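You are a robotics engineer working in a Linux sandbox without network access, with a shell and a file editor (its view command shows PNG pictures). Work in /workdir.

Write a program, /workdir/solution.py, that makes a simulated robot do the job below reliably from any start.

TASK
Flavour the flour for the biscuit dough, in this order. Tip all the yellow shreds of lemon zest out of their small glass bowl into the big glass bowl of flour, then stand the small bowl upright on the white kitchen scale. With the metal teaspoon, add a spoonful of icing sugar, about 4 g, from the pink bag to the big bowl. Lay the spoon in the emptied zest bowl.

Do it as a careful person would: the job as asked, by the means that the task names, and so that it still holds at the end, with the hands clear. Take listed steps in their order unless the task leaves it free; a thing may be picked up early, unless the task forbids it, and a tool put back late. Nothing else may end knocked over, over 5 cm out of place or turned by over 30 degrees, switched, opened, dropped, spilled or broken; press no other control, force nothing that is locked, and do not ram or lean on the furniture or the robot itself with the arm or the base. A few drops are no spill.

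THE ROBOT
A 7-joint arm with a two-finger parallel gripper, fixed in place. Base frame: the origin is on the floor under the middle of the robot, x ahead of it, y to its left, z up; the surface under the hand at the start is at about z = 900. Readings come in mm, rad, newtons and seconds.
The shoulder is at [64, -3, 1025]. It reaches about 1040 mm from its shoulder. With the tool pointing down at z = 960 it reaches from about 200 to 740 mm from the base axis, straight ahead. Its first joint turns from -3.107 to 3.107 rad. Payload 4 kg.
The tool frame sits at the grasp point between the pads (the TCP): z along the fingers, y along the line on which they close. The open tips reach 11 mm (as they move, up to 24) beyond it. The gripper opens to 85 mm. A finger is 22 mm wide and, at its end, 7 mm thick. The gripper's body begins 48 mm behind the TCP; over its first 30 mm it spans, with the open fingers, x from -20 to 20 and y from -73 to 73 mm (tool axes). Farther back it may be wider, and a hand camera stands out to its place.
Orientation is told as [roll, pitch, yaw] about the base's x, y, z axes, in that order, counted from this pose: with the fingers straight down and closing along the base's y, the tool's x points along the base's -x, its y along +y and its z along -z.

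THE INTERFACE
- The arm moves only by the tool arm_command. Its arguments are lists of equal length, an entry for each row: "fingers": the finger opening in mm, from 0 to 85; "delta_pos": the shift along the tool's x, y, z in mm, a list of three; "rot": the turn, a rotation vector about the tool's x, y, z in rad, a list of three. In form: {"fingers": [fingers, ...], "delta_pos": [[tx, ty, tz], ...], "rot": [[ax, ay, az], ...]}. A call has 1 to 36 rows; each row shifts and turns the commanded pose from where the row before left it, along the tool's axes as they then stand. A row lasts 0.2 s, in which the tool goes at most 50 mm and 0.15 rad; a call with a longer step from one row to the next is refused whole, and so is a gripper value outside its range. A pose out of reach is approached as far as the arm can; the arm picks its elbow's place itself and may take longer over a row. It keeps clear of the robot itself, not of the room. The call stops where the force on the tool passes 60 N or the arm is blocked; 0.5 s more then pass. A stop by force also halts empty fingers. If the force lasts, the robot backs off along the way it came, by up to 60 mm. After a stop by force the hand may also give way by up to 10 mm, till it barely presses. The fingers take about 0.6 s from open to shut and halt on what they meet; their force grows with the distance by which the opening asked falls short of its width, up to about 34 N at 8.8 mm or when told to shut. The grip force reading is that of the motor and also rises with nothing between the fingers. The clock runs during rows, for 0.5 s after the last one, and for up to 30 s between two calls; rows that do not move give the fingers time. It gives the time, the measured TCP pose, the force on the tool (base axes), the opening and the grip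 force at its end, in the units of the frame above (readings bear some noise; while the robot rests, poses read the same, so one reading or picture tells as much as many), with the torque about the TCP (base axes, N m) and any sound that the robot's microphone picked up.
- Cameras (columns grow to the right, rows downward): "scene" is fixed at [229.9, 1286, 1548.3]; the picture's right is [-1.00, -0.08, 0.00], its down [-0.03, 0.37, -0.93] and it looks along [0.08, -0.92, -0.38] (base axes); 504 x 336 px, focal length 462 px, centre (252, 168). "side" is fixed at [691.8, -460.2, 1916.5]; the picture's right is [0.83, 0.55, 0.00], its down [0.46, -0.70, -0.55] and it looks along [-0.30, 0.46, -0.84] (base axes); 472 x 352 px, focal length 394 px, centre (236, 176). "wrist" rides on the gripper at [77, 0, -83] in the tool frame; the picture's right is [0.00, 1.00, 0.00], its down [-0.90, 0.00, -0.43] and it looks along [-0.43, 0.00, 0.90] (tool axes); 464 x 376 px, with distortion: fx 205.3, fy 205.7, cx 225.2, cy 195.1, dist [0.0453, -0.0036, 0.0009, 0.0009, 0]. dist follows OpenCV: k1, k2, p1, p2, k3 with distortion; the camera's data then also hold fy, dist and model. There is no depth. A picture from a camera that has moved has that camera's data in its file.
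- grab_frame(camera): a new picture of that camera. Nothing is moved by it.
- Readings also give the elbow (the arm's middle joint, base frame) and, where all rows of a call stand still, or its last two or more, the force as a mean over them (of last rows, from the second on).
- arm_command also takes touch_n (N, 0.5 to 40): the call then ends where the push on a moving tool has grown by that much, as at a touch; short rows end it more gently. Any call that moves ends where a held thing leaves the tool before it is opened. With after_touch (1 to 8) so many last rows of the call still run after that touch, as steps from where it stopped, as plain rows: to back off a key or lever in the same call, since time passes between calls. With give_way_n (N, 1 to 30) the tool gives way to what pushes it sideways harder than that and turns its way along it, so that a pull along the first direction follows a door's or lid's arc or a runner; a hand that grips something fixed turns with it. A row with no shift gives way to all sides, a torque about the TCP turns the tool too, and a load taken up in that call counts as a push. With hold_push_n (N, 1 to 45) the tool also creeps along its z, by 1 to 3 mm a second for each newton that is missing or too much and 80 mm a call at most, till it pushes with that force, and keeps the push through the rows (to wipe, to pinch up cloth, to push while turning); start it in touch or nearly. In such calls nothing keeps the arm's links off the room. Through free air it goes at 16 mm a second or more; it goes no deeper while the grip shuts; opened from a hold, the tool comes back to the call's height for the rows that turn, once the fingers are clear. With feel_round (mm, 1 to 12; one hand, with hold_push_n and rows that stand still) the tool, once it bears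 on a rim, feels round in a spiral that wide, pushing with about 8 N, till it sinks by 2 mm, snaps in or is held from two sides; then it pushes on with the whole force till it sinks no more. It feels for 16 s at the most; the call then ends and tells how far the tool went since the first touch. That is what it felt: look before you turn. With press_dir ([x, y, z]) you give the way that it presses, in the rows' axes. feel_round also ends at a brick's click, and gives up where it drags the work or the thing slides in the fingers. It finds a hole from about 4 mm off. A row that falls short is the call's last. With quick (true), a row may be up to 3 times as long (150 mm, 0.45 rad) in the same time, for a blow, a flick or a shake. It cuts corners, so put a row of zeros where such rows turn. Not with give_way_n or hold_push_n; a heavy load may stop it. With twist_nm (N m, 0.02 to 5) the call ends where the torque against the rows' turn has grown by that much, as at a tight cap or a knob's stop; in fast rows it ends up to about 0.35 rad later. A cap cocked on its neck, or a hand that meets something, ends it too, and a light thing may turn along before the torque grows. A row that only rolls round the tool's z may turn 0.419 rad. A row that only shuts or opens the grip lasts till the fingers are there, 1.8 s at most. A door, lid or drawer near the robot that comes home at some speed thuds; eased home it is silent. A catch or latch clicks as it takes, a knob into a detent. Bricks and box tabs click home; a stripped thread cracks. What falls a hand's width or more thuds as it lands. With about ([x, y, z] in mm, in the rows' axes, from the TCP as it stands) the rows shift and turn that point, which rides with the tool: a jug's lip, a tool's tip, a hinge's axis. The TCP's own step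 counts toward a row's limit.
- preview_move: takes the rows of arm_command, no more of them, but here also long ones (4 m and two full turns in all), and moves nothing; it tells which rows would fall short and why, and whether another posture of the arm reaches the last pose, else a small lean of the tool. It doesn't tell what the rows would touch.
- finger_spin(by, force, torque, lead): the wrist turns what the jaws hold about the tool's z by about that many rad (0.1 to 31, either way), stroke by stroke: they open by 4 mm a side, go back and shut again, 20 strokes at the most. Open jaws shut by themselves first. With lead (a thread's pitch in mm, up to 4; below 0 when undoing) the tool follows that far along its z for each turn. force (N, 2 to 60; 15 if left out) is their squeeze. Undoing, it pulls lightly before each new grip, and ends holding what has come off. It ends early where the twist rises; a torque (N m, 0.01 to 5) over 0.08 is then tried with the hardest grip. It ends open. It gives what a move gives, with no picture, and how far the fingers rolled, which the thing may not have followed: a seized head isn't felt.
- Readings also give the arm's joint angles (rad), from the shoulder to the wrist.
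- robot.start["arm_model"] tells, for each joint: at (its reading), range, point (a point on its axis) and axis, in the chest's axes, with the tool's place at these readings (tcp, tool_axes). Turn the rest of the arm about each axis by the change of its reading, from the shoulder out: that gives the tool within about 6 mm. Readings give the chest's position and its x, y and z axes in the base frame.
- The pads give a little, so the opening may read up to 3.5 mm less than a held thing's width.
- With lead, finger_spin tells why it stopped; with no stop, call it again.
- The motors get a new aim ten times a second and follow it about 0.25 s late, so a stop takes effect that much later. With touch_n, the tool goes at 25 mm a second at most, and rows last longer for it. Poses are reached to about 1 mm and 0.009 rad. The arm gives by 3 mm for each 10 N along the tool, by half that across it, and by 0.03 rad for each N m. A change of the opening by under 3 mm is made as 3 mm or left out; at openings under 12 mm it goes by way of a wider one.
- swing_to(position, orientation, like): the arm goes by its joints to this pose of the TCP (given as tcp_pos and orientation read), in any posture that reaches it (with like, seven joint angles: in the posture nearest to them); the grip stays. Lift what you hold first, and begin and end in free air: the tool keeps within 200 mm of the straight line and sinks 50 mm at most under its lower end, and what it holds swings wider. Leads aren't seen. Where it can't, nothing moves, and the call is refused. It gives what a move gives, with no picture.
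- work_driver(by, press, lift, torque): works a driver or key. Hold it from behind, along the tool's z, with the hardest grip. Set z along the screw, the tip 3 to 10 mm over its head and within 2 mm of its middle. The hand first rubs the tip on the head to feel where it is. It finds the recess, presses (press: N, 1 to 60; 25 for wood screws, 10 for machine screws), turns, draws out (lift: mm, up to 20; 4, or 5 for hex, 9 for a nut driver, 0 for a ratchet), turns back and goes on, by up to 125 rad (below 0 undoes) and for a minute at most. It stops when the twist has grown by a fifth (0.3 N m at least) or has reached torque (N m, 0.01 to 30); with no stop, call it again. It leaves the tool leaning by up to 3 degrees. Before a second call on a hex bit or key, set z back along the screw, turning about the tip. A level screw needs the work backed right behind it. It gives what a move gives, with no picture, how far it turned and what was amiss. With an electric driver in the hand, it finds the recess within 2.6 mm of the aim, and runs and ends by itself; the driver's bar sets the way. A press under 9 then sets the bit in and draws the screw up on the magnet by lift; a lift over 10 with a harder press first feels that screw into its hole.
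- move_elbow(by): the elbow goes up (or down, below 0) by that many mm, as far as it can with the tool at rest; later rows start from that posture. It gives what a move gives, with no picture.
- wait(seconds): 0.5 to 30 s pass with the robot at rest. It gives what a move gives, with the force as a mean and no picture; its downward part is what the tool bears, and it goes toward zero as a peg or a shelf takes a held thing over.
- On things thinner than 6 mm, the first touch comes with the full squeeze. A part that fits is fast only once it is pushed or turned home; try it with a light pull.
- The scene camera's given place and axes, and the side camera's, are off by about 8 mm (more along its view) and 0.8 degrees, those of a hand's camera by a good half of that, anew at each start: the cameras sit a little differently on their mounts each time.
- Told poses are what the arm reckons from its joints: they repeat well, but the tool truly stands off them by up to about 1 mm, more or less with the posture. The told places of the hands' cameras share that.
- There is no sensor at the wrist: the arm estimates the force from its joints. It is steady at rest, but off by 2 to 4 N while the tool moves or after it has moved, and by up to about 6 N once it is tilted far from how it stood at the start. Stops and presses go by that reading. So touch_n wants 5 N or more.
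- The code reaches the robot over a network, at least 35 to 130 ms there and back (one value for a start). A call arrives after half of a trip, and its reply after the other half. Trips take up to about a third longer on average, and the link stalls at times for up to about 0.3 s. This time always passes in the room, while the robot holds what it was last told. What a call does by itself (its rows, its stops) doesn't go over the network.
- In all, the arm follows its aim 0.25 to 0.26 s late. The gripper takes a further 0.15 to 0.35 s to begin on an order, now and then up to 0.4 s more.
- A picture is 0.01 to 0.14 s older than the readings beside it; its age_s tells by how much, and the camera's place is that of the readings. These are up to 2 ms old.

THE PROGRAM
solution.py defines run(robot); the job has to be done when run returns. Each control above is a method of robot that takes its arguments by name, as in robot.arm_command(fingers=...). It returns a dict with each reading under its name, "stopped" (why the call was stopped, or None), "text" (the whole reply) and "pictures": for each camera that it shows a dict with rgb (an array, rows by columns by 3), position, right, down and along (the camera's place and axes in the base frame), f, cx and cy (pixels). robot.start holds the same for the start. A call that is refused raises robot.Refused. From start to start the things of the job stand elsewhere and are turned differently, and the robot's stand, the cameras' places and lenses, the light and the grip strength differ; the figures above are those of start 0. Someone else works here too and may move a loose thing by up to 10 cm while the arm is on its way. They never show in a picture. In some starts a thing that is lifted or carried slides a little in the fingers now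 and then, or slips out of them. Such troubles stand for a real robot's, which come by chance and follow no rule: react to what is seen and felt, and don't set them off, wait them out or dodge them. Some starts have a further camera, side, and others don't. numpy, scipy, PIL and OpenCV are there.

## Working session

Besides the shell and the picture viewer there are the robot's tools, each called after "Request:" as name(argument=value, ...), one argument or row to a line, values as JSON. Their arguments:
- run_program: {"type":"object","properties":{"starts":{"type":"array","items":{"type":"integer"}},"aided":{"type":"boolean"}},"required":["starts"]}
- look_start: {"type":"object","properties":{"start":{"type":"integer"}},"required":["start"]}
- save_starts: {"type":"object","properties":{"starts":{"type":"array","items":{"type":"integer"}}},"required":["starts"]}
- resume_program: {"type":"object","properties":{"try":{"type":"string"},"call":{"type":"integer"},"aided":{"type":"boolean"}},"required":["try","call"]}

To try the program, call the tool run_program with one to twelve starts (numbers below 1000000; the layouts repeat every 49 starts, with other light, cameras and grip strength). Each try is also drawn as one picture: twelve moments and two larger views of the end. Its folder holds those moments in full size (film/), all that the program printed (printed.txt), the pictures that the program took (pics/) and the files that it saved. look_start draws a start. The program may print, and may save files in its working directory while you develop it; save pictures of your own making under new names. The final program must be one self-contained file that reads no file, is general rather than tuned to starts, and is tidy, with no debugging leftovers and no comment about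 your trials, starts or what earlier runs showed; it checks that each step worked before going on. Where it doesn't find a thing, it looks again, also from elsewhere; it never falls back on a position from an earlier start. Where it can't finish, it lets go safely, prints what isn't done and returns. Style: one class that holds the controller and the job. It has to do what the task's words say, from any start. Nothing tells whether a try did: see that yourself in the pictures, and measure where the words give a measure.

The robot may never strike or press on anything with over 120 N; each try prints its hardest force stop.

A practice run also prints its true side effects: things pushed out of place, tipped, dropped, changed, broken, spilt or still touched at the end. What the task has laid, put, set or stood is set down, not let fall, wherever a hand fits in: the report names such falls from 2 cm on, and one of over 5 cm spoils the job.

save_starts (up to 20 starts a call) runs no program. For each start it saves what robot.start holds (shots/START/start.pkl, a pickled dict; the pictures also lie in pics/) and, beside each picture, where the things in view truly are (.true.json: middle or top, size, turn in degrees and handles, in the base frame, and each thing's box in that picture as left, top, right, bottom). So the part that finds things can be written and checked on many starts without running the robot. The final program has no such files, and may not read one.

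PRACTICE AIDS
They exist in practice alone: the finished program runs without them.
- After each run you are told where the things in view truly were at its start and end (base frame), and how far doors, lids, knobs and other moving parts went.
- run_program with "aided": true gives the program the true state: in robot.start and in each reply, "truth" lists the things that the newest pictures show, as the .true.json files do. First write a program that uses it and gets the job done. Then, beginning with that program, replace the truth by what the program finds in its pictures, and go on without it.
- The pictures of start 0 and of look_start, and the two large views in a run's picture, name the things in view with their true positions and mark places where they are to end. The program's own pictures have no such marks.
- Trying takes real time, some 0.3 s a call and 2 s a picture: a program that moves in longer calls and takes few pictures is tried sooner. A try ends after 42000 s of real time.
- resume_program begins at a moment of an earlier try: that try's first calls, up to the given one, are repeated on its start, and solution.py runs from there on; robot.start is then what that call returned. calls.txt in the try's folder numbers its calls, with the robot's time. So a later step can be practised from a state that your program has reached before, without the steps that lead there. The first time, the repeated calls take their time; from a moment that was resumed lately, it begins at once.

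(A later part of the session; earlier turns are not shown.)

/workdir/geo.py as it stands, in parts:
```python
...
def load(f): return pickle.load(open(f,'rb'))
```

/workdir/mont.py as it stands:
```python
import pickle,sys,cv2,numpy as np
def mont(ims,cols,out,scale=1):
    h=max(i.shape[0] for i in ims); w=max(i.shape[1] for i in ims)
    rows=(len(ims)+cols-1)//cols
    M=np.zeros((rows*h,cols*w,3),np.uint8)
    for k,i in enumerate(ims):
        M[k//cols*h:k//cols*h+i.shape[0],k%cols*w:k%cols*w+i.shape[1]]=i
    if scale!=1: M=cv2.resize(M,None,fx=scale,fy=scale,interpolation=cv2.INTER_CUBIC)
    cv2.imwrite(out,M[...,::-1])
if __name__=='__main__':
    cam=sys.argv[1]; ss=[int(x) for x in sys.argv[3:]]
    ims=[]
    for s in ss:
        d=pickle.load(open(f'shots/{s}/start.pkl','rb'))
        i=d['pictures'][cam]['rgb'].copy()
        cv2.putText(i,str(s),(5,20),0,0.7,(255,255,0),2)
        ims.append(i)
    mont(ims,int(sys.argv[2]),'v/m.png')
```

Request:
run_program(
  starts=[1,2,3,4],
  aided=true,
)

```text
start 1: the program ran to its end; ended at 220 s after 129 calls; force stops 0; side effects: none; picture: runs/018_start1/film.png
truly, at the start (base frame, mm): zest bowl middle [440.0, 130.0, 933.0], turned -90.0 degrees; glass mixing bowl middle [530.0, -130.0, 959.0], turned -90.0 degrees; kitchen scale pan top [703.0, 106.0, 918.0], turned -87.0 degrees; teaspoon middle [434.0, 360.0, 907.0], turned -109.0 degrees; bag of icing sugar middle [455.0, -329.0, 969.0], turned -28.0 degrees; kitchen scale tare button middle [602.0, 45.0, 919.0], slid to -0.0 (shut 0.0, open 2.0)
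truly, at the end (base frame, mm): zest bowl middle [706.0, 108.0, 951.0], turned -132.0 degrees; glass mixing bowl middle [530.0, -130.0, 959.0], turned -90.0 degrees; kitchen scale pan top [703.0, 106.0, 918.0], turned -87.0 degrees; teaspoon middle [717.0, 121.0, 959.0], turned -134.0 degrees; bag of icing sugar middle [455.0, -329.0, 969.0], turned -28.0 degrees; kitchen scale middle [685.0, 105.0, 909.0], turned -87.0 degrees; kitchen scale tare button middle [602.0, 45.0, 919.0], slid to -0.0 (shut 0.0, open 2.0); pastry brush middle [700.0, 310.0, 906.0], turned -2.0 degrees; filling bowl middle [900.0, 50.0, 927.0], turned -90.0 degrees; icing bowl middle [905.0, 195.0, 927.0], turned -90.0 degrees; biscuit dough middle [650.0, 450.0, 912.0]; ring biscuit middle [848.0, 390.0, 909.0], turned -5.0 degrees; lid middle [1080.0, 185.0, 1145.0], turned -80.0 degrees; round biscuit middle [890.0, 366.0, 909.0], turned -90.0 degrees
truly, parts that move: kitchen scale tare button slides from 0 (shut) to 2 (open) mm: -0 at the start, -0 to -0 on the way, -0 at the end; top baking unit drawer slides from 0 (shut) to 475 (open) mm: 0 at the start, 0 to 0 on the way, 0 at the end; cooker front left knob turns from 180 (shut) to 0 (open) degrees: 180 at the start, 180 to 180 on the way, 180 at the end
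596. -128. 1113.] F [-0.9, -0.7, 0.5] w 8.0 q [ 0.14  0.51  0.76  1.09 -0.44  1.51 -2.59]    add_sugar/move
109 arm_c t193 [ 534. -130. 1103.] F [2.4, -0.9, 0.4] w 8.0 q [ 0.12 -0.03  0.72  2.26 -1.66  0.54 -1.11]    add_sugar/move
110 arm_c t194 [ 534. -130. 1103.] F [0.5, 0.4, 0.2] w 8.0 q [ 0.12 -0.03  0.72  2.25 -1.65  0.53 -1.12]    add_sugar/move
111 arm_c t197 [ 596. -129. 1113.] F [-1.1, -0.1, -0.5] w 8.0 q [ 0.16  0.52  0.82  1.08 -0.47  1.53 -2.57]    add_sugar/move
113 arm_c t199 [ 596. -129. 1200.] F [-0.4, 0.0, -0.4] w 8.0 q [ 0.16  0.4   0.83  1.01 -0.48  1.54 -2.57]    lay_spoon/begin/rise/move
114 swing t201 [ 732.  133. 1200.] F [0.7, -2.7, 0.7] w 8.0 q [ 0.13  0.64  0.08  0.58 -0.27  1.47 -2.44]    lay_spoon/begin/swing
115 arm_c t203 [ 730.  133. 1073.] F [0.7, -1.0, 1.3] w 8.0 q [ 0.13  0.77  0.09  0.67 -0.27  1.46 -2.44]    lay_spoon/begin/move
spoon in hand: off [ 0.3 -0.5  0.4] true {'name': 'teaspoon', 'centre': [719.0, 121.0, 1040.0], 'size': [140.0, 29.0, 14.0], 'yaw': -135.0, 'tilt': 33, 'foot_top_z': [996.0, 1084.0], 'handles': [[730.0, 133.0, 1050.0]]} believed tilt 33.3 yaw -134.9
117 arm_c t204 [ 731.  133. 1013.] F [-0.6, -1.4, 1.6] w 8.0 q [ 0.14  0.77  0.09  0.87 -0.28  1.27 -2.39]    lay_spoon/move
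118 arm_c t207 [731. 133. 998.] F [0.1, -0.6, 2.3] w 8.0 q [ 0.14  0.77  0.09  0.91 -0.28  1.23 -2.38]    lay_spoon/move
120 arm_c t208 [731. 133. 998.] F [0.1, -0.7, 2.6] w 29.9 q [ 0.14  0.77  0.09  0.91 -0.28  1.23 -2.38]    lay_spoon/let_go/fingers/move
122 arm_c t210 [ 730.  133. 1063.] F [0.3, -1.0, -1.3] w 29.9 q [ 0.14  0.77  0.1   0.71 -0.28  1.42 -2.42]    lay_spoon/withdraw/move
123 arm_c t212 [ 730.  133. 1063.] F [0.2, -1.1, -0.9] w 85.2 q [ 0.14  0.77  0.1   0.71 -0.28  1.42 -2.42]    lay_spoon/locate/move
124 arm_c t213 [ 731.  132. 1119.] F [1.0, -1.5, 1.0] w 85.2 q [ 0.14  0.7   0.1   0.68 -0.28  1.44 -2.43]    lay_spoon/locate/look_from/begin/rise/move
125 swing t215 [ 687.  131. 1120.] F [-0.7, 1.4, 0.8] w 85.2 q [ 0.28  0.62  0.06  0.8   0.07  1.44 -1.88]    lay_spoon/locate/look_from/begin/swing
126 swing t218 [ 651.  129. 1120.] F [-2.7, 1.4, -0.1] w 85.2 q [ 0.41  0.56 -0.05  0.96  0.48  1.45 -1.38]    lay_spoon/locate/look_from/begin/swing
127 arm_c t218 [ 651.  130. 1082.] F [-1.8, 0.6, 0.9] w 85.2 q [ 0.41  0.62 -0.04  0.98  0.47  1.45 -1.37]    lay_spoon/locate/look_from/begin/move
129 arm_c t220 [ 651.  128. 1190.] F [-0.7, 1.1, -1.0] w 85.2 q [ 0.42  0.48 -0.03  0.9   0.47  1.46 -1.37]    rise/move

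start 2: the program ran to its end; ended at 189 s after 100 calls; force stops 0; side effects: none; picture: runs/018_start2/film.png
truly, at the start (base frame, mm): zest bowl middle [453.0, 198.0, 933.0], turned 4.0 degrees; glass mixing bowl middle [409.0, -48.0, 959.0], turned -89.0 degrees; kitchen scale pan top [703.0, 156.0, 918.0], turned -87.0 degrees; teaspoon middle [381.0, 382.0, 907.0], turned 54.0 degrees; bag of icing sugar middle [405.0, -289.0, 969.0], turned -94.0 degrees
truly, at the end (base frame, mm): zest bowl middle [705.0, 159.0, 951.0], turned 22.0 degrees; glass mixing bowl middle [409.0, -48.0, 959.0], turned -89.0 degrees; kitchen scale pan top [703.0, 156.0, 918.0], turned -87.0 degrees; teaspoon middle [724.0, 150.0, 960.0], turned 149.0 degrees; bag of icing sugar middle [405.0, -289.0, 969.0], turned -94.0 degrees; kitchen scale tare button middle [602.0, 96.0, 919.0], slid to -0.0 (shut 0.0, open 2.0); kitchen scale middle [685.0, 155.0, 909.0], turned -87.0 degrees; filling bowl middle [900.0, 100.0, 927.0], turned -90.0 degrees; pastry brush middle [700.0, 360.0, 906.0], turned -2.0 degrees; icing bowl middle [905.0, 245.0, 927.0], turned -90.0 degrees; lid middle [1080.0, 235.0, 1145.0], turned -80.0 degrees
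truly, parts that move: kitchen scale tare button slides from 0 (shut) to 2 (open) mm: -0 at the start, -0 to -0 on the way, -0 at the end; top baking unit drawer slides from 0 (shut) to 475 (open) mm: 0 at the start, 0 to 0 on the way, 0 at the end; right baking cupboard door turns from 0 (shut) to 108 (open) degrees: 0 at the start, 0 to 0 on the way, 0 at the end; cooker front left knob turns from 180 (shut) to 0 (open) degrees: 180 at the start, 180 to 180 on the way, 180 at the end; cooker back left knob turns from 180 (shut) to 0 (open) degrees: 180 at the start, 180 to 180 on the way, 180 at the end
e
78 arm_c t156 [ 424. -124. 1087.] F [-0.8, -0.2, 0.5] w 8.1 q [-0.62  0.26 -0.24  1.45 -0.09  1.54  2.16]    add_sugar/move
80 arm_c t161 [ 410.  -52. 1103.] F [-1.6, 0.0, 1.7] w 8.1 q [ 0.22  0.3  -0.51  1.9   0.99  1.72  0.76]    add_sugar/move
81 arm_c t162 [ 410.  -52. 1103.] F [-2.0, 0.7, 1.2] w 8.1 q [ 0.22  0.3  -0.5   1.9   0.99  1.72  0.76]    add_sugar/move
82 arm_c t165 [ 424. -125. 1088.] F [-0.4, 0.9, 0.7] w 8.1 q [-0.61  0.25 -0.21  1.45 -0.1   1.53  2.17]    add_sugar/move
84 arm_c t167 [ 424. -126. 1200.] F [-1.0, -1.5, -1.7] w 8.1 q [-0.61  0.05 -0.2   1.34 -0.1   1.57  2.18]    lay_spoon/begin/rise/move
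85 swing t170 [ 735.  141. 1200.] F [-0.6, -1.3, 0.2] w 8.1 q [ 0.3   0.7  -0.02  0.46  0.26  1.55  2.33]    lay_spoon/begin/swing
86 arm_c t172 [ 735.  142. 1074.] F [-0.7, -0.3, -0.6] w 8.1 q [ 0.3   0.84 -0.03  0.54  0.26  1.55  2.33]    lay_spoon/begin/move
spoon in hand: off [0.5 0.7 2.1] true {'name': 'teaspoon', 'centre': [721.0, 151.0, 1042.0], 'size': [140.0, 29.0, 14.0], 'yaw': 150.0, 'tilt': 33, 'foot_top_z': [997.0, 1086.0], 'handles': [[736.0, 143.0, 1052.0]]} believed tilt 33.2 yaw 150.0
88 arm_c t173 [ 735.  142. 1014.] F [0.1, -0.5, 1.6] w 8.1 q [ 0.31  0.82 -0.    0.77  0.24  1.34  2.28]    lay_spoon/move
89 arm_c t175 [736. 141. 998.] F [0.0, -1.0, 1.4] w 8.1 q [ 0.3   0.82 -0.    0.81  0.24  1.3   2.27]    lay_spoon/move
91 arm_c t177 [736. 141. 998.] F [0.0, -0.9, 1.7] w 29.7 q [ 0.3   0.82 -0.    0.81  0.24  1.3   2.27]    lay_spoon/let_go/fingers/move
93 arm_c t179 [ 735.  142. 1064.] F [0.0, -1.4, -0.6] w 29.7 q [ 0.3   0.83 -0.01  0.59  0.24  1.51  2.32]    lay_spoon/withdraw/move
94 arm_c t181 [ 735.  141. 1063.] F [-0.2, -1.4, -0.7] w 85.1 q [ 0.3   0.83 -0.01  0.59  0.24  1.51  2.32]    lay_spoon/locate/move
95 arm_c t182 [ 735.  142. 1120.] F [0.0, 0.2, 0.8] w 85.1 q [ 0.3   0.76 -0.01  0.56  0.25  1.52  2.32]    lay_spoon/locate/look_from/begin/rise/move
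96 swing t184 [ 692.  126. 1121.] F [-0.1, -1.5, -0.8] w 85.1 q [ 0.16  0.64  0.02  0.75 -0.11  1.48  1.83]    lay_spoon/locate/look_from/begin/swing
97 swing t186 [ 653.  118. 1120.] F [-0.4, 0.4, 0.3] w 85.1 q [ 0.    0.55  0.06  0.99 -0.48  1.43  1.35]    lay_spoon/locate/look_from/begin/swing
98 arm_c t187 [ 653.  118. 1082.] F [-1.1, -0.2, 0.5] w 85.1 q [ 0.    0.6   0.05  1.   -0.46  1.43  1.34]    lay_spoon/locate/look_from/begin/move
100 arm_c t189 [ 654.  117. 1189.] F [0.1, 0.0, 0.5] w 85.1 q [-0.02  0.47  0.03  0.93 -0.48  1.44  1.34]    rise/move

start 3: the program ran to its end; ended at 203 s after 104 calls; force stops 0; side effects: none; picture: runs/018_start3/film.png
truly, at the start (base frame, mm): zest bowl middle [361.0, 156.0, 933.0], turned -58.0 degrees; glass mixing bowl middle [363.0, -105.0, 959.0], turned -177.0 degrees; kitchen scale pan top [653.0, 106.0, 918.0], turned -87.0 degrees; teaspoon middle [380.0, 417.0, 907.0], turned -110.0 degrees; bag of icing sugar middle [336.0, -311.0, 969.0], turned -80.0 degrees; kitchen scale tare button middle [552.0, 45.0, 919.0], slid to -0.0 (shut 0.0, open 2.0)
truly, at the end (base frame, mm): zest bowl middle [658.0, 120.0, 951.0], turned -65.0 degrees; glass mixing bowl middle [363.0, -105.0, 959.0], turned -177.0 degrees; kitchen scale pan top [653.0, 106.0, 918.0], turned -87.0 degrees; teaspoon middle [673.0, 112.0, 959.0], turned 149.0 degrees; bag of icing sugar middle [336.0, -311.0, 969.0], turned -80.0 degrees; kitchen scale middle [635.0, 105.0, 909.0], turned -87.0 degrees; kitchen scale tare button middle [552.0, 45.0, 919.0], slid to -0.0 (shut 0.0, open 2.0); filling bowl middle [850.0, 50.0, 927.0], turned -90.0 degrees; icing bowl middle [855.0, 195.0, 927.0], turned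 -90.0 degrees; pastry brush middle [650.0, 310.0, 906.0], turned -2.0 degrees; open bag of flour middle [1025.0, 50.0, 994.0], turned -96.0 degrees; ring biscuit middle [798.0, 390.0, 909.0], turned -5.0 degrees; round biscuit middle [840.0, 366.0, 909.0], turned -90.0 degrees; amaretto bottle middle [1030.0, 185.0, 1026.0], turned -80.0 degrees
truly, parts that move: kitchen scale tare button slides from 0 (shut) to 2 (open) mm: -0 at the start, -0 to -0 on the way, -0 at the end; top baking unit drawer slides from 0 (shut) to 475 (open) mm: 0 at the start, 0 to 0 on the way, 0 at the end; cooker front left knob turns from 180 (shut) to 0 (open) degrees: 180 at the start, 180 to 180 on the way, 180 at the end
arm_c t170 [ 377. -181. 1087.] F [0.9, 2.0, -0.6] w 7.9 q [-0.64  0.22 -0.02  1.49 -0.11  1.56  2.37]    add_sugar/move
84 arm_c t175 [ 365. -109. 1103.] F [-0.3, 3.2, -0.2] w 7.9 q [ 0.05  0.16 -0.56  2.08  0.99  1.61  0.78]    add_sugar/move
85 arm_c t176 [ 364. -109. 1102.] F [-0.4, 3.0, 1.0] w 7.9 q [ 0.05  0.16 -0.56  2.09  0.99  1.61  0.78]    add_sugar/move
86 arm_c t179 [ 377. -182. 1087.] F [-1.5, 1.9, -1.3] w 7.9 q [-0.62  0.22  0.01  1.49 -0.12  1.56  2.39]    add_sugar/move
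88 arm_c t181 [ 378. -182. 1200.] F [1.4, 2.6, -2.4] w 7.9 q [-0.62  0.01  0.01  1.37 -0.13  1.6   2.39]    lay_spoon/begin/rise/move
89 swing t184 [ 689.  103. 1200.] F [-1.5, 0.0, 0.2] w 7.9 q [ 0.27  0.49 -0.01  0.83  0.25  1.38  2.32]    lay_spoon/begin/swing
90 arm_c t186 [ 688.  102. 1073.] F [-1.5, 2.6, 1.6] w 7.7 q [ 0.25  0.64 -0.03  0.91  0.24  1.37  2.32]    lay_spoon/begin/move
spoon in hand: off [ 7.2 -3.9  0.3] true {'name': 'teaspoon', 'centre': [681.0, 107.0, 1040.0], 'size': [140.0, 29.0, 14.0], 'yaw': 150.0, 'tilt': 41, 'foot_top_z': [989.0, 1091.0], 'handles': [[694.0, 100.0, 1052.0]]} believed tilt 32.9 yaw 149.9
92 arm_c t187 [ 689.  102. 1013.] F [-2.2, 3.1, -0.6] w 7.7 q [ 0.25  0.66 -0.04  1.08  0.26  1.2   2.27]    lay_spoon/move
93 arm_c t190 [688. 102. 998.] F [-1.2, 2.1, 1.3] w 7.7 q [ 0.26  0.66 -0.    1.12  0.24  1.15  2.28]    lay_spoon/move
95 arm_c t192 [689. 102. 998.] F [-1.3, 2.4, 0.6] w 29.7 q [ 0.26  0.66 -0.    1.11  0.24  1.16  2.28]    lay_spoon/let_go/fingers/move
97 arm_c t194 [ 688.  103. 1063.] F [-1.8, 1.8, -0.5] w 29.7 q [ 0.26  0.64 -0.02  0.94  0.23  1.34  2.32]    lay_spoon/withdraw/move
98 arm_c t195 [ 688.  103. 1063.] F [-2.2, 1.7, -0.3] w 84.7 q [ 0.26  0.64 -0.02  0.94  0.24  1.34  2.32]    lay_spoon/locate/move
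99 arm_c t196 [ 688.  103. 1120.] F [-0.9, 2.4, -0.9] w 84.7 q [ 0.26  0.57 -0.02  0.92  0.25  1.35  2.32]    lay_spoon/locate/look_from/begin/rise/move
100 swing t198 [ 663.   93. 1120.] F [-2.1, 3.4, 0.0] w 84.7 q [ 0.09  0.53 -0.01  0.96 -0.1   1.38  1.83]    lay_spoon/locate/look_from/begin/swing
101 swing t201 [ 647.   88. 1120.] F [-2.3, 3.1, -1.4] w 84.7 q [-0.03  0.52  0.09  1.03 -0.49  1.43  1.38]    lay_spoon/locate/look_from/begin/swing
102 arm_c t202 [ 647.   89. 1081.] F [-2.2, 1.9, -0.9] w 84.7 q [-0.03  0.57  0.08  1.05 -0.48  1.42  1.38]    lay_spoon/locate/look_from/begin/move
104 arm_c t203 [ 647.   88. 1190.] F [-0.4, 2.3, -3.3] w 84.7 q [-0.05  0.44  0.06  0.98 -0.49  1.43  1.38]    rise/move

start 4: the program ran to its end; ended at 175 s after 96 calls; force stops 0; side effects: none; picture: runs/018_start4/film.png
truly, at the start (base frame, mm): zest bowl middle [490.0, 130.0, 933.0], turned -90.0 degrees; glass mixing bowl middle [580.0, -130.0, 959.0], turned -90.0 degrees; kitchen scale pan top [753.0, 106.0, 918.0], turned -87.0 degrees; teaspoon middle [457.0, 255.0, 907.0], turned -165.0 degrees; bag of icing sugar middle [500.0, -352.0, 969.0], turned -44.0 degrees
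truly, at the end (base frame, mm): zest bowl middle [756.0, 108.0, 951.0], turned -133.0 degrees; glass mixing bowl middle [580.0, -130.0, 959.0], turned -90.0 degrees; kitchen scale pan top [753.0, 106.0, 918.0], turned -87.0 degrees; teaspoon middle [770.0, 99.0, 959.0], turned 136.0 degrees; bag of icing sugar middle [500.0, -352.0, 969.0], turned -44.0 degrees; kitchen scale tare button middle [652.0, 45.0, 919.0], slid to -0.0 (shut 0.0, open 2.0); kitchen scale middle [735.0, 105.0, 909.0], turned -87.0 degrees; pastry brush middle [750.0, 310.0, 906.0], turned -2.0 degrees; filling bowl middle [950.0, 50.0, 927.0], turned -90.0 degrees; icing bowl middle [955.0, 195.0, 927.0], turned -90.0 degrees
truly, parts that move: kitchen scale tare button slides from 0 (shut) to 2 (open) mm: -0 at the start, -0 to -0 on the way, -0 at the end; cooker front left knob turns from 180 (shut) to 0 (open) degrees: 180 at the start, 180 to 180 on the way, 180 at the end

74 arm_c t144 [ 628. -175. 1112.] F [-0.7, -2.3, -2.6] w 8.0 q [-0.63  0.78 -1.12  0.81  0.85  1.73  2.29]    add_sugar/move
76 arm_c t148 [ 583. -132. 1103.] F [-3.1, -1.3, -1.9] w 8.0 q [-0.61  0.33 -0.98  1.99  1.58  1.08  1.14]    add_sugar/move
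77 arm_c t149 [ 584. -132. 1104.] F [-1.3, -1.0, -3.3] w 8.0 q [-0.6   0.33 -0.96  1.98  1.58  1.08  1.15]    add_sugar/move
78 arm_c t151 [ 628. -175. 1112.] F [-0.1, -2.1, -2.0] w 8.0 q [-0.62  0.78 -1.1   0.8   0.84  1.74  2.3 ]    add_sugar/move
80 arm_c t153 [ 628. -175. 1200.] F [-2.9, -1.5, -2.3] w 8.0 q [-0.64  0.65 -1.14  0.76  0.86  1.71  2.29]    lay_spoon/begin/rise/move
81 swing t155 [ 708.  -52. 1201.] F [-2.0, -2.0, -2.1] w 8.0 q [-0.23  0.63 -0.57  0.63  0.5   1.55  2.28]    lay_spoon/begin/swing
82 swing t158 [ 779.   81. 1200.] F [-3.6, -1.4, -4.0] w 8.0 q [ 0.16  0.69 -0.04  0.51  0.17  1.39  2.26]    lay_spoon/begin/swing
83 arm_c t159 [ 779.   81. 1073.] F [-2.2, -2.4, -1.2] w 8.0 q [ 0.15  0.82 -0.05  0.59  0.17  1.38  2.26]    lay_spoon/begin/move
spoon in hand: off [ 0.2 -0.8  1.4] true {'name': 'teaspoon', 'centre': [770.0, 95.0, 1041.0], 'size': [140.0, 29.0, 14.0], 'yaw': 135.0, 'tilt': 35, 'foot_top_z': [994.0, 1087.0], 'handles': [[781.0, 84.0, 1051.0]]} believed tilt 34.9 yaw 134.9
85 arm_c t161 [ 779.   81. 1012.] F [-1.1, -0.8, -2.4] w 8.0 q [ 0.14  0.81 -0.06  0.81  0.18  1.18  2.23]    lay_spoon/move
86 arm_c t163 [779.  81. 997.] F [-2.0, 1.2, -0.8] w 8.0 q [ 0.14  0.81 -0.06  0.85  0.18  1.14  2.22]    lay_spoon/move
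88 arm_c t164 [779.  81. 997.] F [-2.0, 1.1, -0.5] w 29.9 q [ 0.14  0.81 -0.06  0.85  0.18  1.14  2.22]    lay_spoon/let_go/fingers/move
90 arm_c t166 [ 778.   81. 1062.] F [-0.8, -0.5, -4.1] w 29.9 q [ 0.14  0.81 -0.06  0.64  0.18  1.35  2.25]    lay_spoon/withdraw/move
91 arm_c t168 [ 779.   81. 1062.] F [-0.9, 0.2, -1.2] w 85.2 q [ 0.14  0.82 -0.06  0.63  0.18  1.35  2.26]    lay_spoon/locate/move
92 arm_c t169 [ 779.   81. 1119.] F [-1.4, -1.8, -2.4] w 85.2 q [ 0.14  0.76 -0.07  0.6   0.18  1.36  2.26]    lay_spoon/locate/look_from/begin/rise/move
93 swing t172 [ 661.   64. 1120.] F [0.5, -1.5, -4.4] w 85.2 q [-0.08  0.55  0.07  0.98 -0.48  1.44  1.37]    lay_spoon/locate/look_from/begin/swing
94 arm_c t173 [ 661.   65. 1082.] F [-1.1, 0.5, -4.2] w 85.2 q [-0.08  0.61  0.07  1.   -0.48  1.44  1.36]    lay_spoon/locate/look_from/begin/move
96 arm_c t175 [ 660.   66. 1190.] F [-0.7, -1.0, -5.5] w 85.2 q [-0.1   0.47  0.05  0.92 -0.48  1.45  1.35]    rise/move
```

```bash
cd /workdir && ls src runs && ls runs/018_start1 && for s in 1 2 3 4; do echo "== $s"; grep -E "REFUSED|confirm|spoon in hand|like|left the" runs/018_start$s/printed.txt | cut -c1-260; done
```

```text
runs:
004_start0
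005_start10
006_start0
007_start0
008_start0
009_start0
010_start0
011_start0
012_start0
013_start0
014_start0
015_start0
016_start0
017_start0
018_start1
018_start2
018_start3
018_start4

src:
aided.py
arm.py
head.py
job.py
002_survey.look_from.pkl
004_survey.look_from.pkl
006_survey.look_from.pkl
010_locate.look_from.pkl
015_tip_zest.locate.look_from.pkl
021_tip_zest.take_bowl.confirm.pkl
028_tip_zest.pkl
034_stand_bowl.pkl
043_stand_bowl.locate.look_from.pkl
047_add_sugar.locate.look_from.pkl
049_add_sugar.locate.look_from.pkl
053_add_sugar.locate.look_from.pkl
058_add_sugar.take_spoon.confirm.pkl
066_add_sugar.take_spoon.locate.look_from.pkl
071_add_sugar.take_spoon.confirm.pkl
075_add_sugar.take_spoon.pkl
078_add_sugar.take_spoon.gauge_spoon.pkl
090_add_sugar.take_spoon.confirm.pkl
094_add_sugar.take_spoon.pkl
097_add_sugar.take_spoon.gauge_spoon.pkl
100_add_sugar.scoop.gauge_spoon.pkl
102_add_sugar.scoop.pkl
106_add_sugar.scoop.pkl
108_add_sugar.pkl
112_add_sugar.pkl
116_lay_spoon.gauge_spoon.pkl
119_lay_spoon.pkl
121_lay_spoon.pkl
128_lay_spoon.locate.look_from.pkl
calls.txt
film
film.png
pics
printed.txt
solution.py
== 1
confirm bowl 0.0 {'name': 'zest bowl', 'centre': [440.0, 130.0, 933.0], 'size': [150.0, 150.0, 65.0], 'yaw': -90.0, 'tilt': 0, 'foot_top_z': [900.0, 965.0]}
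confirm spoon 0.0 {'name': 'teaspoon', 'centre': [434.0, 360.0, 907.0], 'size': [140.0, 29.0, 14.0], 'yaw': -109.0, 'tilt': 0, 'foot_top_z': [900.0, 914.0], 'handles': [[440.0, 378.0, 907.0]]}
confirm spoon 0.0 {'name': 'teaspoon', 'centre': [454.0, 428.0, 907.0], 'size': [140.0, 29.0, 14.0], 'yaw': -106.0, 'tilt': 5, 'foot_top_z': [899.0, 915.0], 'handles': [[460.0, 447.0, 907.0]]}
spoon in hand: off [ 0.4  0.1 -0.3] true {'name': 'teaspoon', 'centre': [454.0, 428.0, 942.0], 'size': [140.0, 29.0, 14.0], 'yaw': -106.0, 'tilt': 5, 'foot_top_z': [934.0, 950.0], 'handles': [[459.0, 447.0, 942.0]]} believed tilt 0.1 yaw -106.1
confirm spoon 1.8058833994285375 {'name': 'teaspoon', 'centre': [441.0, 130.0, 907.0], 'size': [140.0, 29.0, 14.0], 'yaw': -104.0, 'tilt': 5, 'foot_top_z': [899.0, 915.0], 'handles': [[446.0, 149.0, 907.0]]}
spoon in hand: off [0.4 0.5 0.2] true {'name': 'teaspoon', 'centre': [442.0, 131.0, 943.0], 'size': [140.0, 29.0, 14.0], 'yaw': -104.0, 'tilt': 1, 'foot_top_z': [935.0, 950.0], 'handles': [[446.0, 149.0, 942.0]]} believed tilt 0.1 yaw -103.9
spoon in hand: off [ 0.5 -0.3  0.2] true {'name': 'teaspoon', 'centre': [489.0, -348.0, 1178.0], 'size': [140.0, 29.0, 14.0], 'yaw': 152.0, 'tilt': 40, 'foot_top_z': [1127.0, 1229.0], 'handles': [[502.0, -354.0, 1190.0]]} believed tilt 40.2 yaw 152.2
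spoon in hand: off [ 0.3 -0.5  0.4] true {'name': 'teaspoon', 'centre': [719.0, 121.0, 1040.0], 'size': [140.0, 29.0, 14.0], 'yaw': -135.0, 'tilt': 33, 'foot_top_z': [996.0, 1084.0], 'handles': [[730.0, 133.0, 1050.0]]} believed tilt 33.3 yaw -134.9
== 2
confirm bowl 0.0 {'name': 'zest bowl', 'centre': [453.0, 198.0, 933.0], 'size': [150.0, 150.0, 65.0], 'yaw': 4.0, 'tilt': 0, 'foot_top_z': [900.0, 965.0]}
confirm spoon 0.0 {'name': 'teaspoon', 'centre': [381.0, 382.0, 907.0], 'size': [140.0, 29.0, 14.0], 'yaw': 54.0, 'tilt': 0, 'foot_top_z': [900.0, 914.0], 'handles': [[370.0, 366.0, 907.0]]}
spoon in hand: off [0.2 0.8 0.5] true {'name': 'teaspoon', 'centre': [381.0, 382.0, 942.0], 'size': [140.0, 29.0, 14.0], 'yaw': 54.0, 'tilt': 0, 'foot_top_z': [935.0, 950.0], 'handles': [[369.0, 366.0, 942.0]]} believed tilt 0.2 yaw 54.0
spoon in hand: off [ 0.7 -0.7  1.3] true {'name': 'teaspoon', 'centre': [403.0, -328.0, 1179.0], 'size': [140.0, 29.0, 14.0], 'yaw': 85.0, 'tilt': 40, 'foot_top_z': [1128.0, 1230.0], 'handles': [[402.0, -343.0, 1191.0]]} believed tilt 40.0 yaw 85.8
spoon in hand: off [0.5 0.7 2.1] true {'name': 'teaspoon', 'centre': [721.0, 151.0, 1042.0], 'size': [140.0, 29.0, 14.0], 'yaw': 150.0, 'tilt': 33, 'foot_top_z': [997.0, 1086.0], 'handles': [[736.0, 143.0, 1052.0]]} believed tilt 33.2 yaw 150.0
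== 3
confirm bowl 0.0 {'name': 'zest bowl', 'centre': [361.0, 156.0, 933.0], 'size': [150.0, 150.0, 65.0], 'yaw': -58.0, 'tilt': 0, 'foot_top_z': [900.0, 965.0]}
confirm spoon 0.0 {'name': 'teaspoon', 'centre': [380.0, 417.0, 907.0], 'size': [140.0, 29.0, 14.0], 'yaw': -110.0, 'tilt': 0, 'foot_top_z': [900.0, 914.0], 'handles': [[387.0, 435.0, 907.0]]}
spoon in hand: off [ 0.  -0.1  0.6] true {'name': 'teaspoon', 'centre': [380.0, 417.0, 943.0], 'size': [140.0, 29.0, 14.0], 'yaw': -110.0, 'tilt': 1, 'foot_top_z': [935.0, 950.0], 'handles': [[387.0, 435.0, 942.0]]} believed tilt 0.1 yaw -109.9
spoon in hand: off [ 0.4 -1.6 -0.7] true {'name': 'teaspoon', 'centre': [343.0, -350.0, 1177.0], 'size': [140.0, 29.0, 14.0], 'yaw': 100.0, 'tilt': 43, 'foot_top_z': [1124.0, 1230.0], 'handles': [[346.0, -364.0, 1190.0]]} believed tilt 39.8 yaw 100.0
spoon in hand: off [ 7.2 -3.9  0.3] true {'name': 'teaspoon', 'centre': [681.0, 107.0, 1040.0], 'size': [140.0, 29.0, 14.0], 'yaw': 150.0, 'tilt': 41, 'foot_top_z': [989.0, 1091.0], 'handles': [[694.0, 100.0, 1052.0]]} believed tilt 32.9 yaw 149.9
== 4
confirm bowl 0.0 {'name': 'zest bowl', 'centre': [490.0, 130.0, 933.0], 'size': [150.0, 150.0, 65.0], 'yaw': -90.0, 'tilt': 0, 'foot_top_z': [900.0, 965.0]}
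confirm spoon 0.0 {'name': 'teaspoon', 'centre': [457.0, 255.0, 907.0], 'size': [140.0, 29.0, 14.0], 'yaw': -165.0, 'tilt': 0, 'foot_top_z': [900.0, 914.0], 'handles': [[476.0, 260.0, 907.0]]}
spoon in hand: off [0.6 0.  0.4] true {'name': 'teaspoon', 'centre': [458.0, 255.0, 943.0], 'size': [140.0, 29.0, 14.0], 'yaw': -165.0, 'tilt': 0, 'foot_top_z': [936.0, 950.0], 'handles': [[477.0, 260.0, 943.0]]} believed tilt 0.1 yaw -165.0
spoon in hand: off [-0.7 -0.4  0.8] true {'name': 'teaspoon', 'centre': [527.0, -379.0, 1178.0], 'size': [140.0, 29.0, 14.0], 'yaw': 136.0, 'tilt': 40, 'foot_top_z': [1128.0, 1228.0], 'handles': [[538.0, -390.0, 1190.0]]} believed tilt 40.0 yaw 135.8
spoon in hand: off [ 0.2 -0.8  1.4] true {'name': 'teaspoon', 'centre': [770.0, 95.0, 1041.0], 'size': [140.0, 29.0, 14.0], 'yaw': 135.0, 'tilt': 35, 'foot_top_z': [994.0, 1087.0], 'handles': [[781.0, 84.0, 1051.0]]} believed tilt 34.9 yaw 134.9
```

View /workdir/runs/018_start1/film.png

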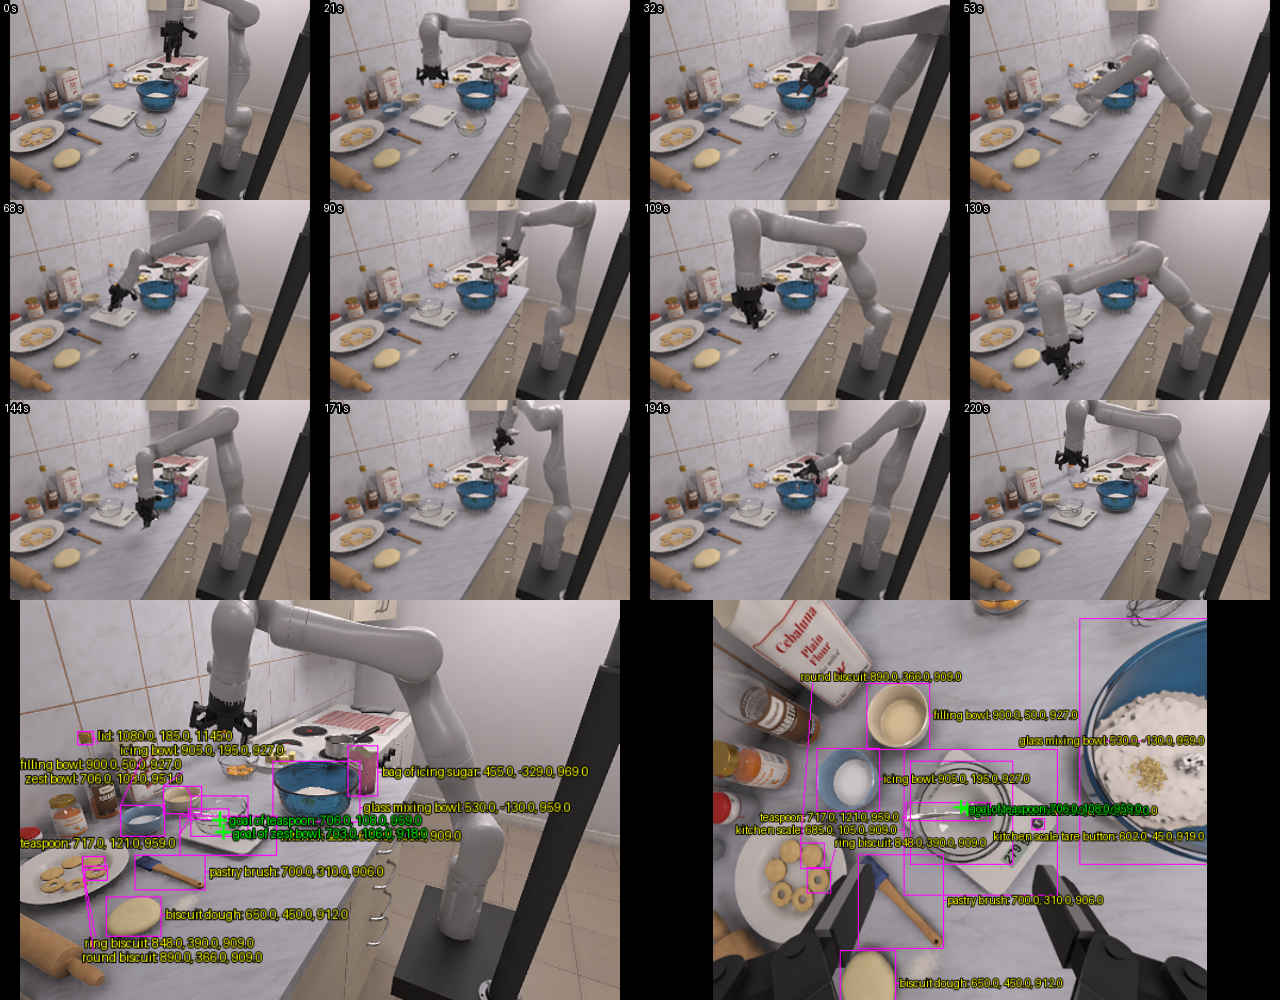

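```bash
cd /workdir && sed -n '/^5[0-9] /,/^79 /p' runs/018_start1/printed.txt | cut -c1-190 | head -40; echo; grep -E "take_bowl|stand_bowl|tip_zest/move" runs/018_start3/printed.txt | cut -c1-170; cat > show2.py <<'EOF'
import pickle,sys,cv2,glob,os
from mont import mont
cols=int(sys.argv[1]); sc=float(sys.argv[2]); ims=[]
for pat in sys.argv[3:]:
    for f in sorted(glob.glob('runs/'+pat+'.pkl')):
        i=pickle.load(open(f,'rb'))['pic']['rgb'].copy()
        cv2.putText(i,f.split('/')[1][4:]+' '+os.path.basename(f)[:-4][:40],(5,15),0,0.45,(255,255,0),1); ims.append(i)
mont(ims,cols,'v/m.png',sc)
EOF
python3 show2.py 5 0.8 '018_start1/0[0-7]*' '018_start1/10[268]*'
```

```text
50 arm_c t92 [ 404. -185. 1112.] F [-0.8, -0.7, 0.8] w 85.2 q [-0.54 -0.12 -0.    1.86 -0.06  0.97  0.12]    add_sugar/locate/move
51 swing t96 [ 391.  296. 1120.] F [1.6, -1.7, 0.8] w 85.2 q [ 0.63 -0.07 -0.12  1.84  0.06  0.81 -0.14]    add_sugar/locate/look_from/begin/swing
52 arm_c t98 [ 392.  295. 1062.] F [1.3, -1.5, 1.8] w 85.2 q [ 0.63  0.04 -0.13  1.87  0.08  0.79 -0.16]    add_sugar/locate/look_from/begin/move
54 arm_c t100 [ 392.  295. 1062.] F [1.1, -1.6, 1.5] w 23.6 q [ 0.63  0.04 -0.13  1.87  0.08  0.79 -0.16]    add_sugar/take_spoon/fingers/move
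55 arm_c t100 [ 392.  296. 1120.] F [1.6, -1.6, 0.6] w 23.6 q [ 0.62 -0.06 -0.14  1.83  0.08  0.81 -0.16]    add_sugar/take_spoon/begin/rise/move
56 swing t108 [ 445.  391. 1120.] F [-0.1, 0.0, 1.2] w 23.6 q [ 0.87  0.58  0.05  0.83  0.08  1.71 -2.68]    add_sugar/take_spoon/begin/swing
57 arm_c t110 [445. 391. 972.] F [-2.3, 0.4, 1.0] w 23.6 q [ 0.86  0.83  0.04  0.86  0.08  1.7  -2.74]    add_sugar/take_spoon/begin/move
confirm spoon 0.0 {'name': 'teaspoon', 'centre': [434.0, 360.0, 907.0], 'size': [140.0, 29.0, 14.0], 'yaw': -109.0, 'tilt': 0, 'foot_top_z': [900.0, 914.0], 'handles': [[440.0, 378.0, 907.0]
59 arm_c t111 [444. 391. 935.] F [-3.0, 1.1, 1.9] w 23.6 q [ 0.86  0.85  0.04  0.94  0.07  1.6  -2.74]    add_sugar/take_spoon/move
60 arm_c t113 [444. 391. 935.] F [-2.6, 1.0, 3.4] w 24.0 q [ 0.86  0.85  0.04  0.94  0.07  1.6  -2.74]  stopped in row 4: the force on the tool changed by as much a  add_sugar/take_spoon/mov
61 arm_c t114 [444. 390. 970.] F [-2.1, 0.6, -0.3] w 23.6 q [ 0.87  0.83  0.05  0.87  0.07  1.68 -2.73]    add_sugar/take_spoon/withdraw/move
62 arm_c t116 [444. 390. 970.] F [-2.1, 0.6, -0.2] w 85.2 q [ 0.87  0.83  0.05  0.87  0.07  1.68 -2.73]    add_sugar/take_spoon/locate/move
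63 arm_c t118 [ 444.  390. 1120.] F [-1.4, 0.3, -0.3] w 85.2 q [ 0.87  0.58  0.05  0.83  0.07  1.71 -2.67]    take_spoon/locate/look_from/begin/rise/move
64 swing t120 [ 398.  343. 1120.] F [-1.3, 2.6, 1.8] w 85.2 q [ 1.02  0.42 -0.06  1.17  0.44  1.63 -2.02]    add_sugar/take_spoon/locate/look_from/begin/swing
65 arm_c t121 [ 398.  342. 1063.] F [-2.2, 0.5, 1.1] w 85.2 q [ 1.02  0.52 -0.05  1.21  0.43  1.6  -2.02]    add_sugar/take_spoon/locate/look_from/begin/move
67 arm_c t123 [ 398.  342. 1062.] F [-2.2, 0.2, 1.4] w 24.5 q [ 1.02  0.52 -0.05  1.22  0.43  1.6  -2.02]    add_sugar/take_spoon/fingers/move
68 arm_c t124 [ 398.  342. 1120.] F [-1.6, 0.8, 0.3] w 24.5 q [ 1.03  0.42 -0.04  1.18  0.44  1.62 -2.02]    add_sugar/take_spoon/begin/rise/move
69 swing t127 [ 461.  453. 1120.] F [-0.5, -2.6, 0.0] w 24.5 q [ 0.82  0.56 -0.05  0.88  0.04  1.47 -2.67]    add_sugar/take_spoon/begin/swing
70 arm_c t129 [461. 453. 969.] F [-0.3, -0.1, 0.3] w 24.5 q [ 0.84  0.78 -0.02  0.94  0.02  1.42 -2.71]    add_sugar/take_spoon/begin/move
confirm spoon 0.0 {'name': 'teaspoon', 'centre': [454.0, 428.0, 907.0], 'size': [140.0, 29.0, 14.0], 'yaw': -106.0, 'tilt': 5, 'foot_top_z': [899.0, 915.0], 'handles': [[460.0, 447.0, 907.0]
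72 arm_c t130 [461. 453. 933.] F [-0.9, -0.9, 3.8] w 24.5 q [ 0.84  0.8  -0.02  1.02  0.01  1.33 -2.7 ]    add_sugar/take_spoon/move
73 arm_c t133 [461. 453. 924.] F [-0.4, -0.6, 3.9] w 24.5 q [ 0.84  0.8  -0.01  1.04  0.01  1.3  -2.7 ]  stopped in row 10: the force on the tool changed by as much   add_sugar/take_spoon/mo
74 arm_c t134 [461. 453. 924.] F [-0.2, -0.3, 3.3] w 24.5 q [ 0.84  0.8  -0.01  1.04  0.01  1.3  -2.7 ]    add_sugar/take_spoon/move
76 arm_c t135 [461. 453. 924.] F [-0.1, -0.1, 2.8] w 8.0 q [ 0.84  0.8  -0.01  1.04  0.01  1.3  -2.7 ]    add_sugar/take_spoon/fingers/move
77 arm_c t137 [461. 453. 959.] F [-1.1, -0.4, -0.9] w 8.0 q [ 0.84  0.78 -0.01  0.97  0.01  1.4  -2.7 ]    add_sugar/take_spoon/move
spoon in hand: off [ 0.4  0.1 -0.3] true {'name': 'teaspoon', 'centre': [454.0, 428.0, 942.0], 'size': [140.0, 29.0, 14.0], 'yaw': -106.0, 'tilt': 5, 'foot_top_z': [934.0, 950.0], 'handles':
79 arm_c t139 [ 460.  453. 1200.] F [0.8, -1.4, 0.4] w 8.0 q [ 0.85  0.45  0.    0.85 -0.    1.45 -2.66]    add_sugar/set_spoon_down/begin/rise/move

16 arm_c t34 [ 348.  187. 1082.] F [-0.4, 0.4, 0.5] w 42.5 q [ 0.88  0.2  -0.04  1.62  0.39  1.56 -2.14]    tip_zest/take_bowl/fingers/move
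17 arm_c t36 [ 348.  187. 1121.] F [0.7, 1.7, -1.3] w 42.5 q [ 0.89  0.13 -0.05  1.57  0.41  1.59 -2.14]    tip_zest/take_bowl/begin/rise/move
18 swing t40 [ 314.  171. 1121.] F [-1.4, 3.1, -1.3] w 42.5 q [-0.54  0.07 -1.18  1.59  0.06  1.55 -1.96]    tip_zest/take_bowl/begin/swing
19 swing t42 [ 313.  169. 1120.] F [-1.0, 1.2, -2.2] w 42.5 q [-0.96  0.23 -1.52  1.63 -0.06  1.52 -1.89]    tip_zest/take_bowl/begin/swing
20 swing t44 [ 306.  165. 1121.] F [-1.0, 4.2, -1.7] w 42.5 q [-1.3   0.43 -1.83  1.78 -0.11  1.34 -1.87]    tip_zest/take_bowl/begin/swing
21 swing t46 [ 291.  156. 1120.] F [-2.4, 3.6, -1.6] w 42.5 q [-1.87  0.68 -2.29  2.17 -0.15  0.87 -1.81]    tip_zest/take_bowl/begin/swing
22 arm_c t48 [ 291.  155. 1016.] F [-1.2, 0.0, -0.1] w 42.5 q [-1.84  0.45 -2.21  2.31 -0.1   0.72 -1.8 ]    tip_zest/take_bowl/begin/move
24 arm_c t49 [291. 156. 992.] F [-0.6, 0.6, -0.9] w 42.5 q [-1.76  0.42 -2.11  2.37 -0.12  0.62 -1.74]    tip_zest/take_bowl/move
25 arm_c t51 [292. 156. 958.] F [-0.9, 1.9, 1.1] w 42.5 q [-1.58  0.4  -1.91  2.46 -0.16  0.47 -1.66]    tip_zest/take_bowl/move
26 arm_c t53 [292. 156. 958.] F [0.2, 0.7, 3.0] w 5.9 q [-1.59  0.4  -1.91  2.46 -0.16  0.46 -1.66]    tip_zest/take_bowl/fingers/move
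27 arm_c t54 [290. 156. 972.] F [-1.2, 0.8, -3.9] w 5.9 q [-1.67  0.4  -2.    2.42 -0.15  0.54 -1.69]    tip_zest/take_bowl/move
28 arm_c t56 [ 290.  156. 1115.] F [-1.0, 2.2, -5.4] w 5.9 q [-1.96  0.49 -2.45  2.04 -0.07  1.06 -1.96]    tip_zest/move
29 arm_c t60 [ 276. -160. 1115.] F [-1.6, 1.4, -5.1] w 5.9 q [-2.12  0.9  -2.06  1.74  0.31  1.52 -1.73]    tip_zest/move
31 arm_c t68 [ 307.  -44. 1135.] F [-0.5, 2.9, -4.5] w 5.9 q [-1.93 -0.75 -2.43  2.1   0.87  1.7  -2.36]    tip_zest/move
32 arm_c t68 [ 308.  -40. 1133.] F [0.4, 2.8, -3.7] w 5.9 q [-1.94 -0.8  -2.43  2.1   0.88  1.7  -2.37]    tip_zest/move
33 arm_c t72 [ 307.  -41. 1133.] F [-0.3, 3.4, -4.9] w 5.9 q [-1.89 -0.83 -2.36  2.1   0.86  1.66 -2.34]    tip_zest/move
34 arm_c t76 [ 276. -160. 1115.] F [-3.1, 3.6, -3.3] w 5.5 q [-1.9   1.14 -2.32  1.75  0.55  1.68 -2.11]    tip_zest/move
35 arm_c t81 [ 586.  124. 1111.] F [-0.8, 2.4, -3.5] w 5.5 q [-0.8   0.8  -1.65  1.44  0.7   1.16 -2.49]    stand_bowl/move
37 arm_c t83 [585. 124. 998.] F [-1.2, 2.0, -4.2] w 5.5 q [-0.8   0.9  -1.52  1.69  0.84  0.89 -2.57]    stand_bowl/move
38 arm_c t86 [586. 123. 981.] F [0.1, 2.7, -1.7] w 5.5 q [-0.8   0.91 -1.48  1.72  0.86  0.84 -2.58]  stopped in row 11: the force on the tool changed by as much   stand_
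39 arm_c t87 [586. 123. 981.] F [0.0, 3.0, 0.0] w 34.1 q [-0.8   0.91 -1.48  1.72  0.86  0.84 -2.57]    stand_bowl/let_go/fingers/move
40 arm_c t89 [ 586.  123. 1036.] F [-0.8, 2.0, -2.4] w 34.1 q [-0.81  0.86 -1.57  1.62  0.77  0.98 -2.53]    stand_bowl/withdraw/move
41 arm_c t91 [ 586.  123. 1035.] F [-0.7, 2.1, -2.5] w 85.1 q [-0.81  0.87 -1.56  1.62  0.77  0.97 -2.53]    stand_bowl/locate/move
42 arm_c t92 [ 586.  122. 1120.] F [-0.5, 1.0, -2.0] w 85.1 q [-0.89  0.75 -1.68  1.57  0.74  1.   -2.52]    stand_bowl/locate/look_from/begin/rise/move
43 swing t94 [ 604.  125. 1121.] F [-0.8, 2.0, -0.1] w 85.1 q [-0.57  0.52 -1.24  1.39  0.61  1.12 -2.2 ]    stand_bowl/locate/look_from/begin/swing
44 swing t96 [ 616.  124. 1120.] F [-1.2, 1.1, -1.0] w 85.1 q [-0.22  0.46 -0.84  1.26  0.56  1.24 -1.93]    stand_bowl/locate/look_from/begin/swing
45 swing t98 [ 626.  126. 1120.] F [-1.2, 3.1, -1.4] w 85.1 q [ 0.09  0.47 -0.48  1.13  0.53  1.35 -1.68]    stand_bowl/locate/look_from/begin/swing
46 swing t100 [ 631.  132. 1120.] F [0.5, 2.9, -0.9] w 85.1 q [ 0.42  0.52 -0.05  1.03  0.47  1.43 -1.4 ]    stand_bowl/locate/look_from/begin/swing
47 arm_c t101 [ 631.  132. 1082.] F [0.5, 2.0, 0.6] w 85.1 q [ 0.42  0.57 -0.05  1.06  0.47  1.42 -1.4 ]    stand_bowl/locate/look_from/begin/move
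```

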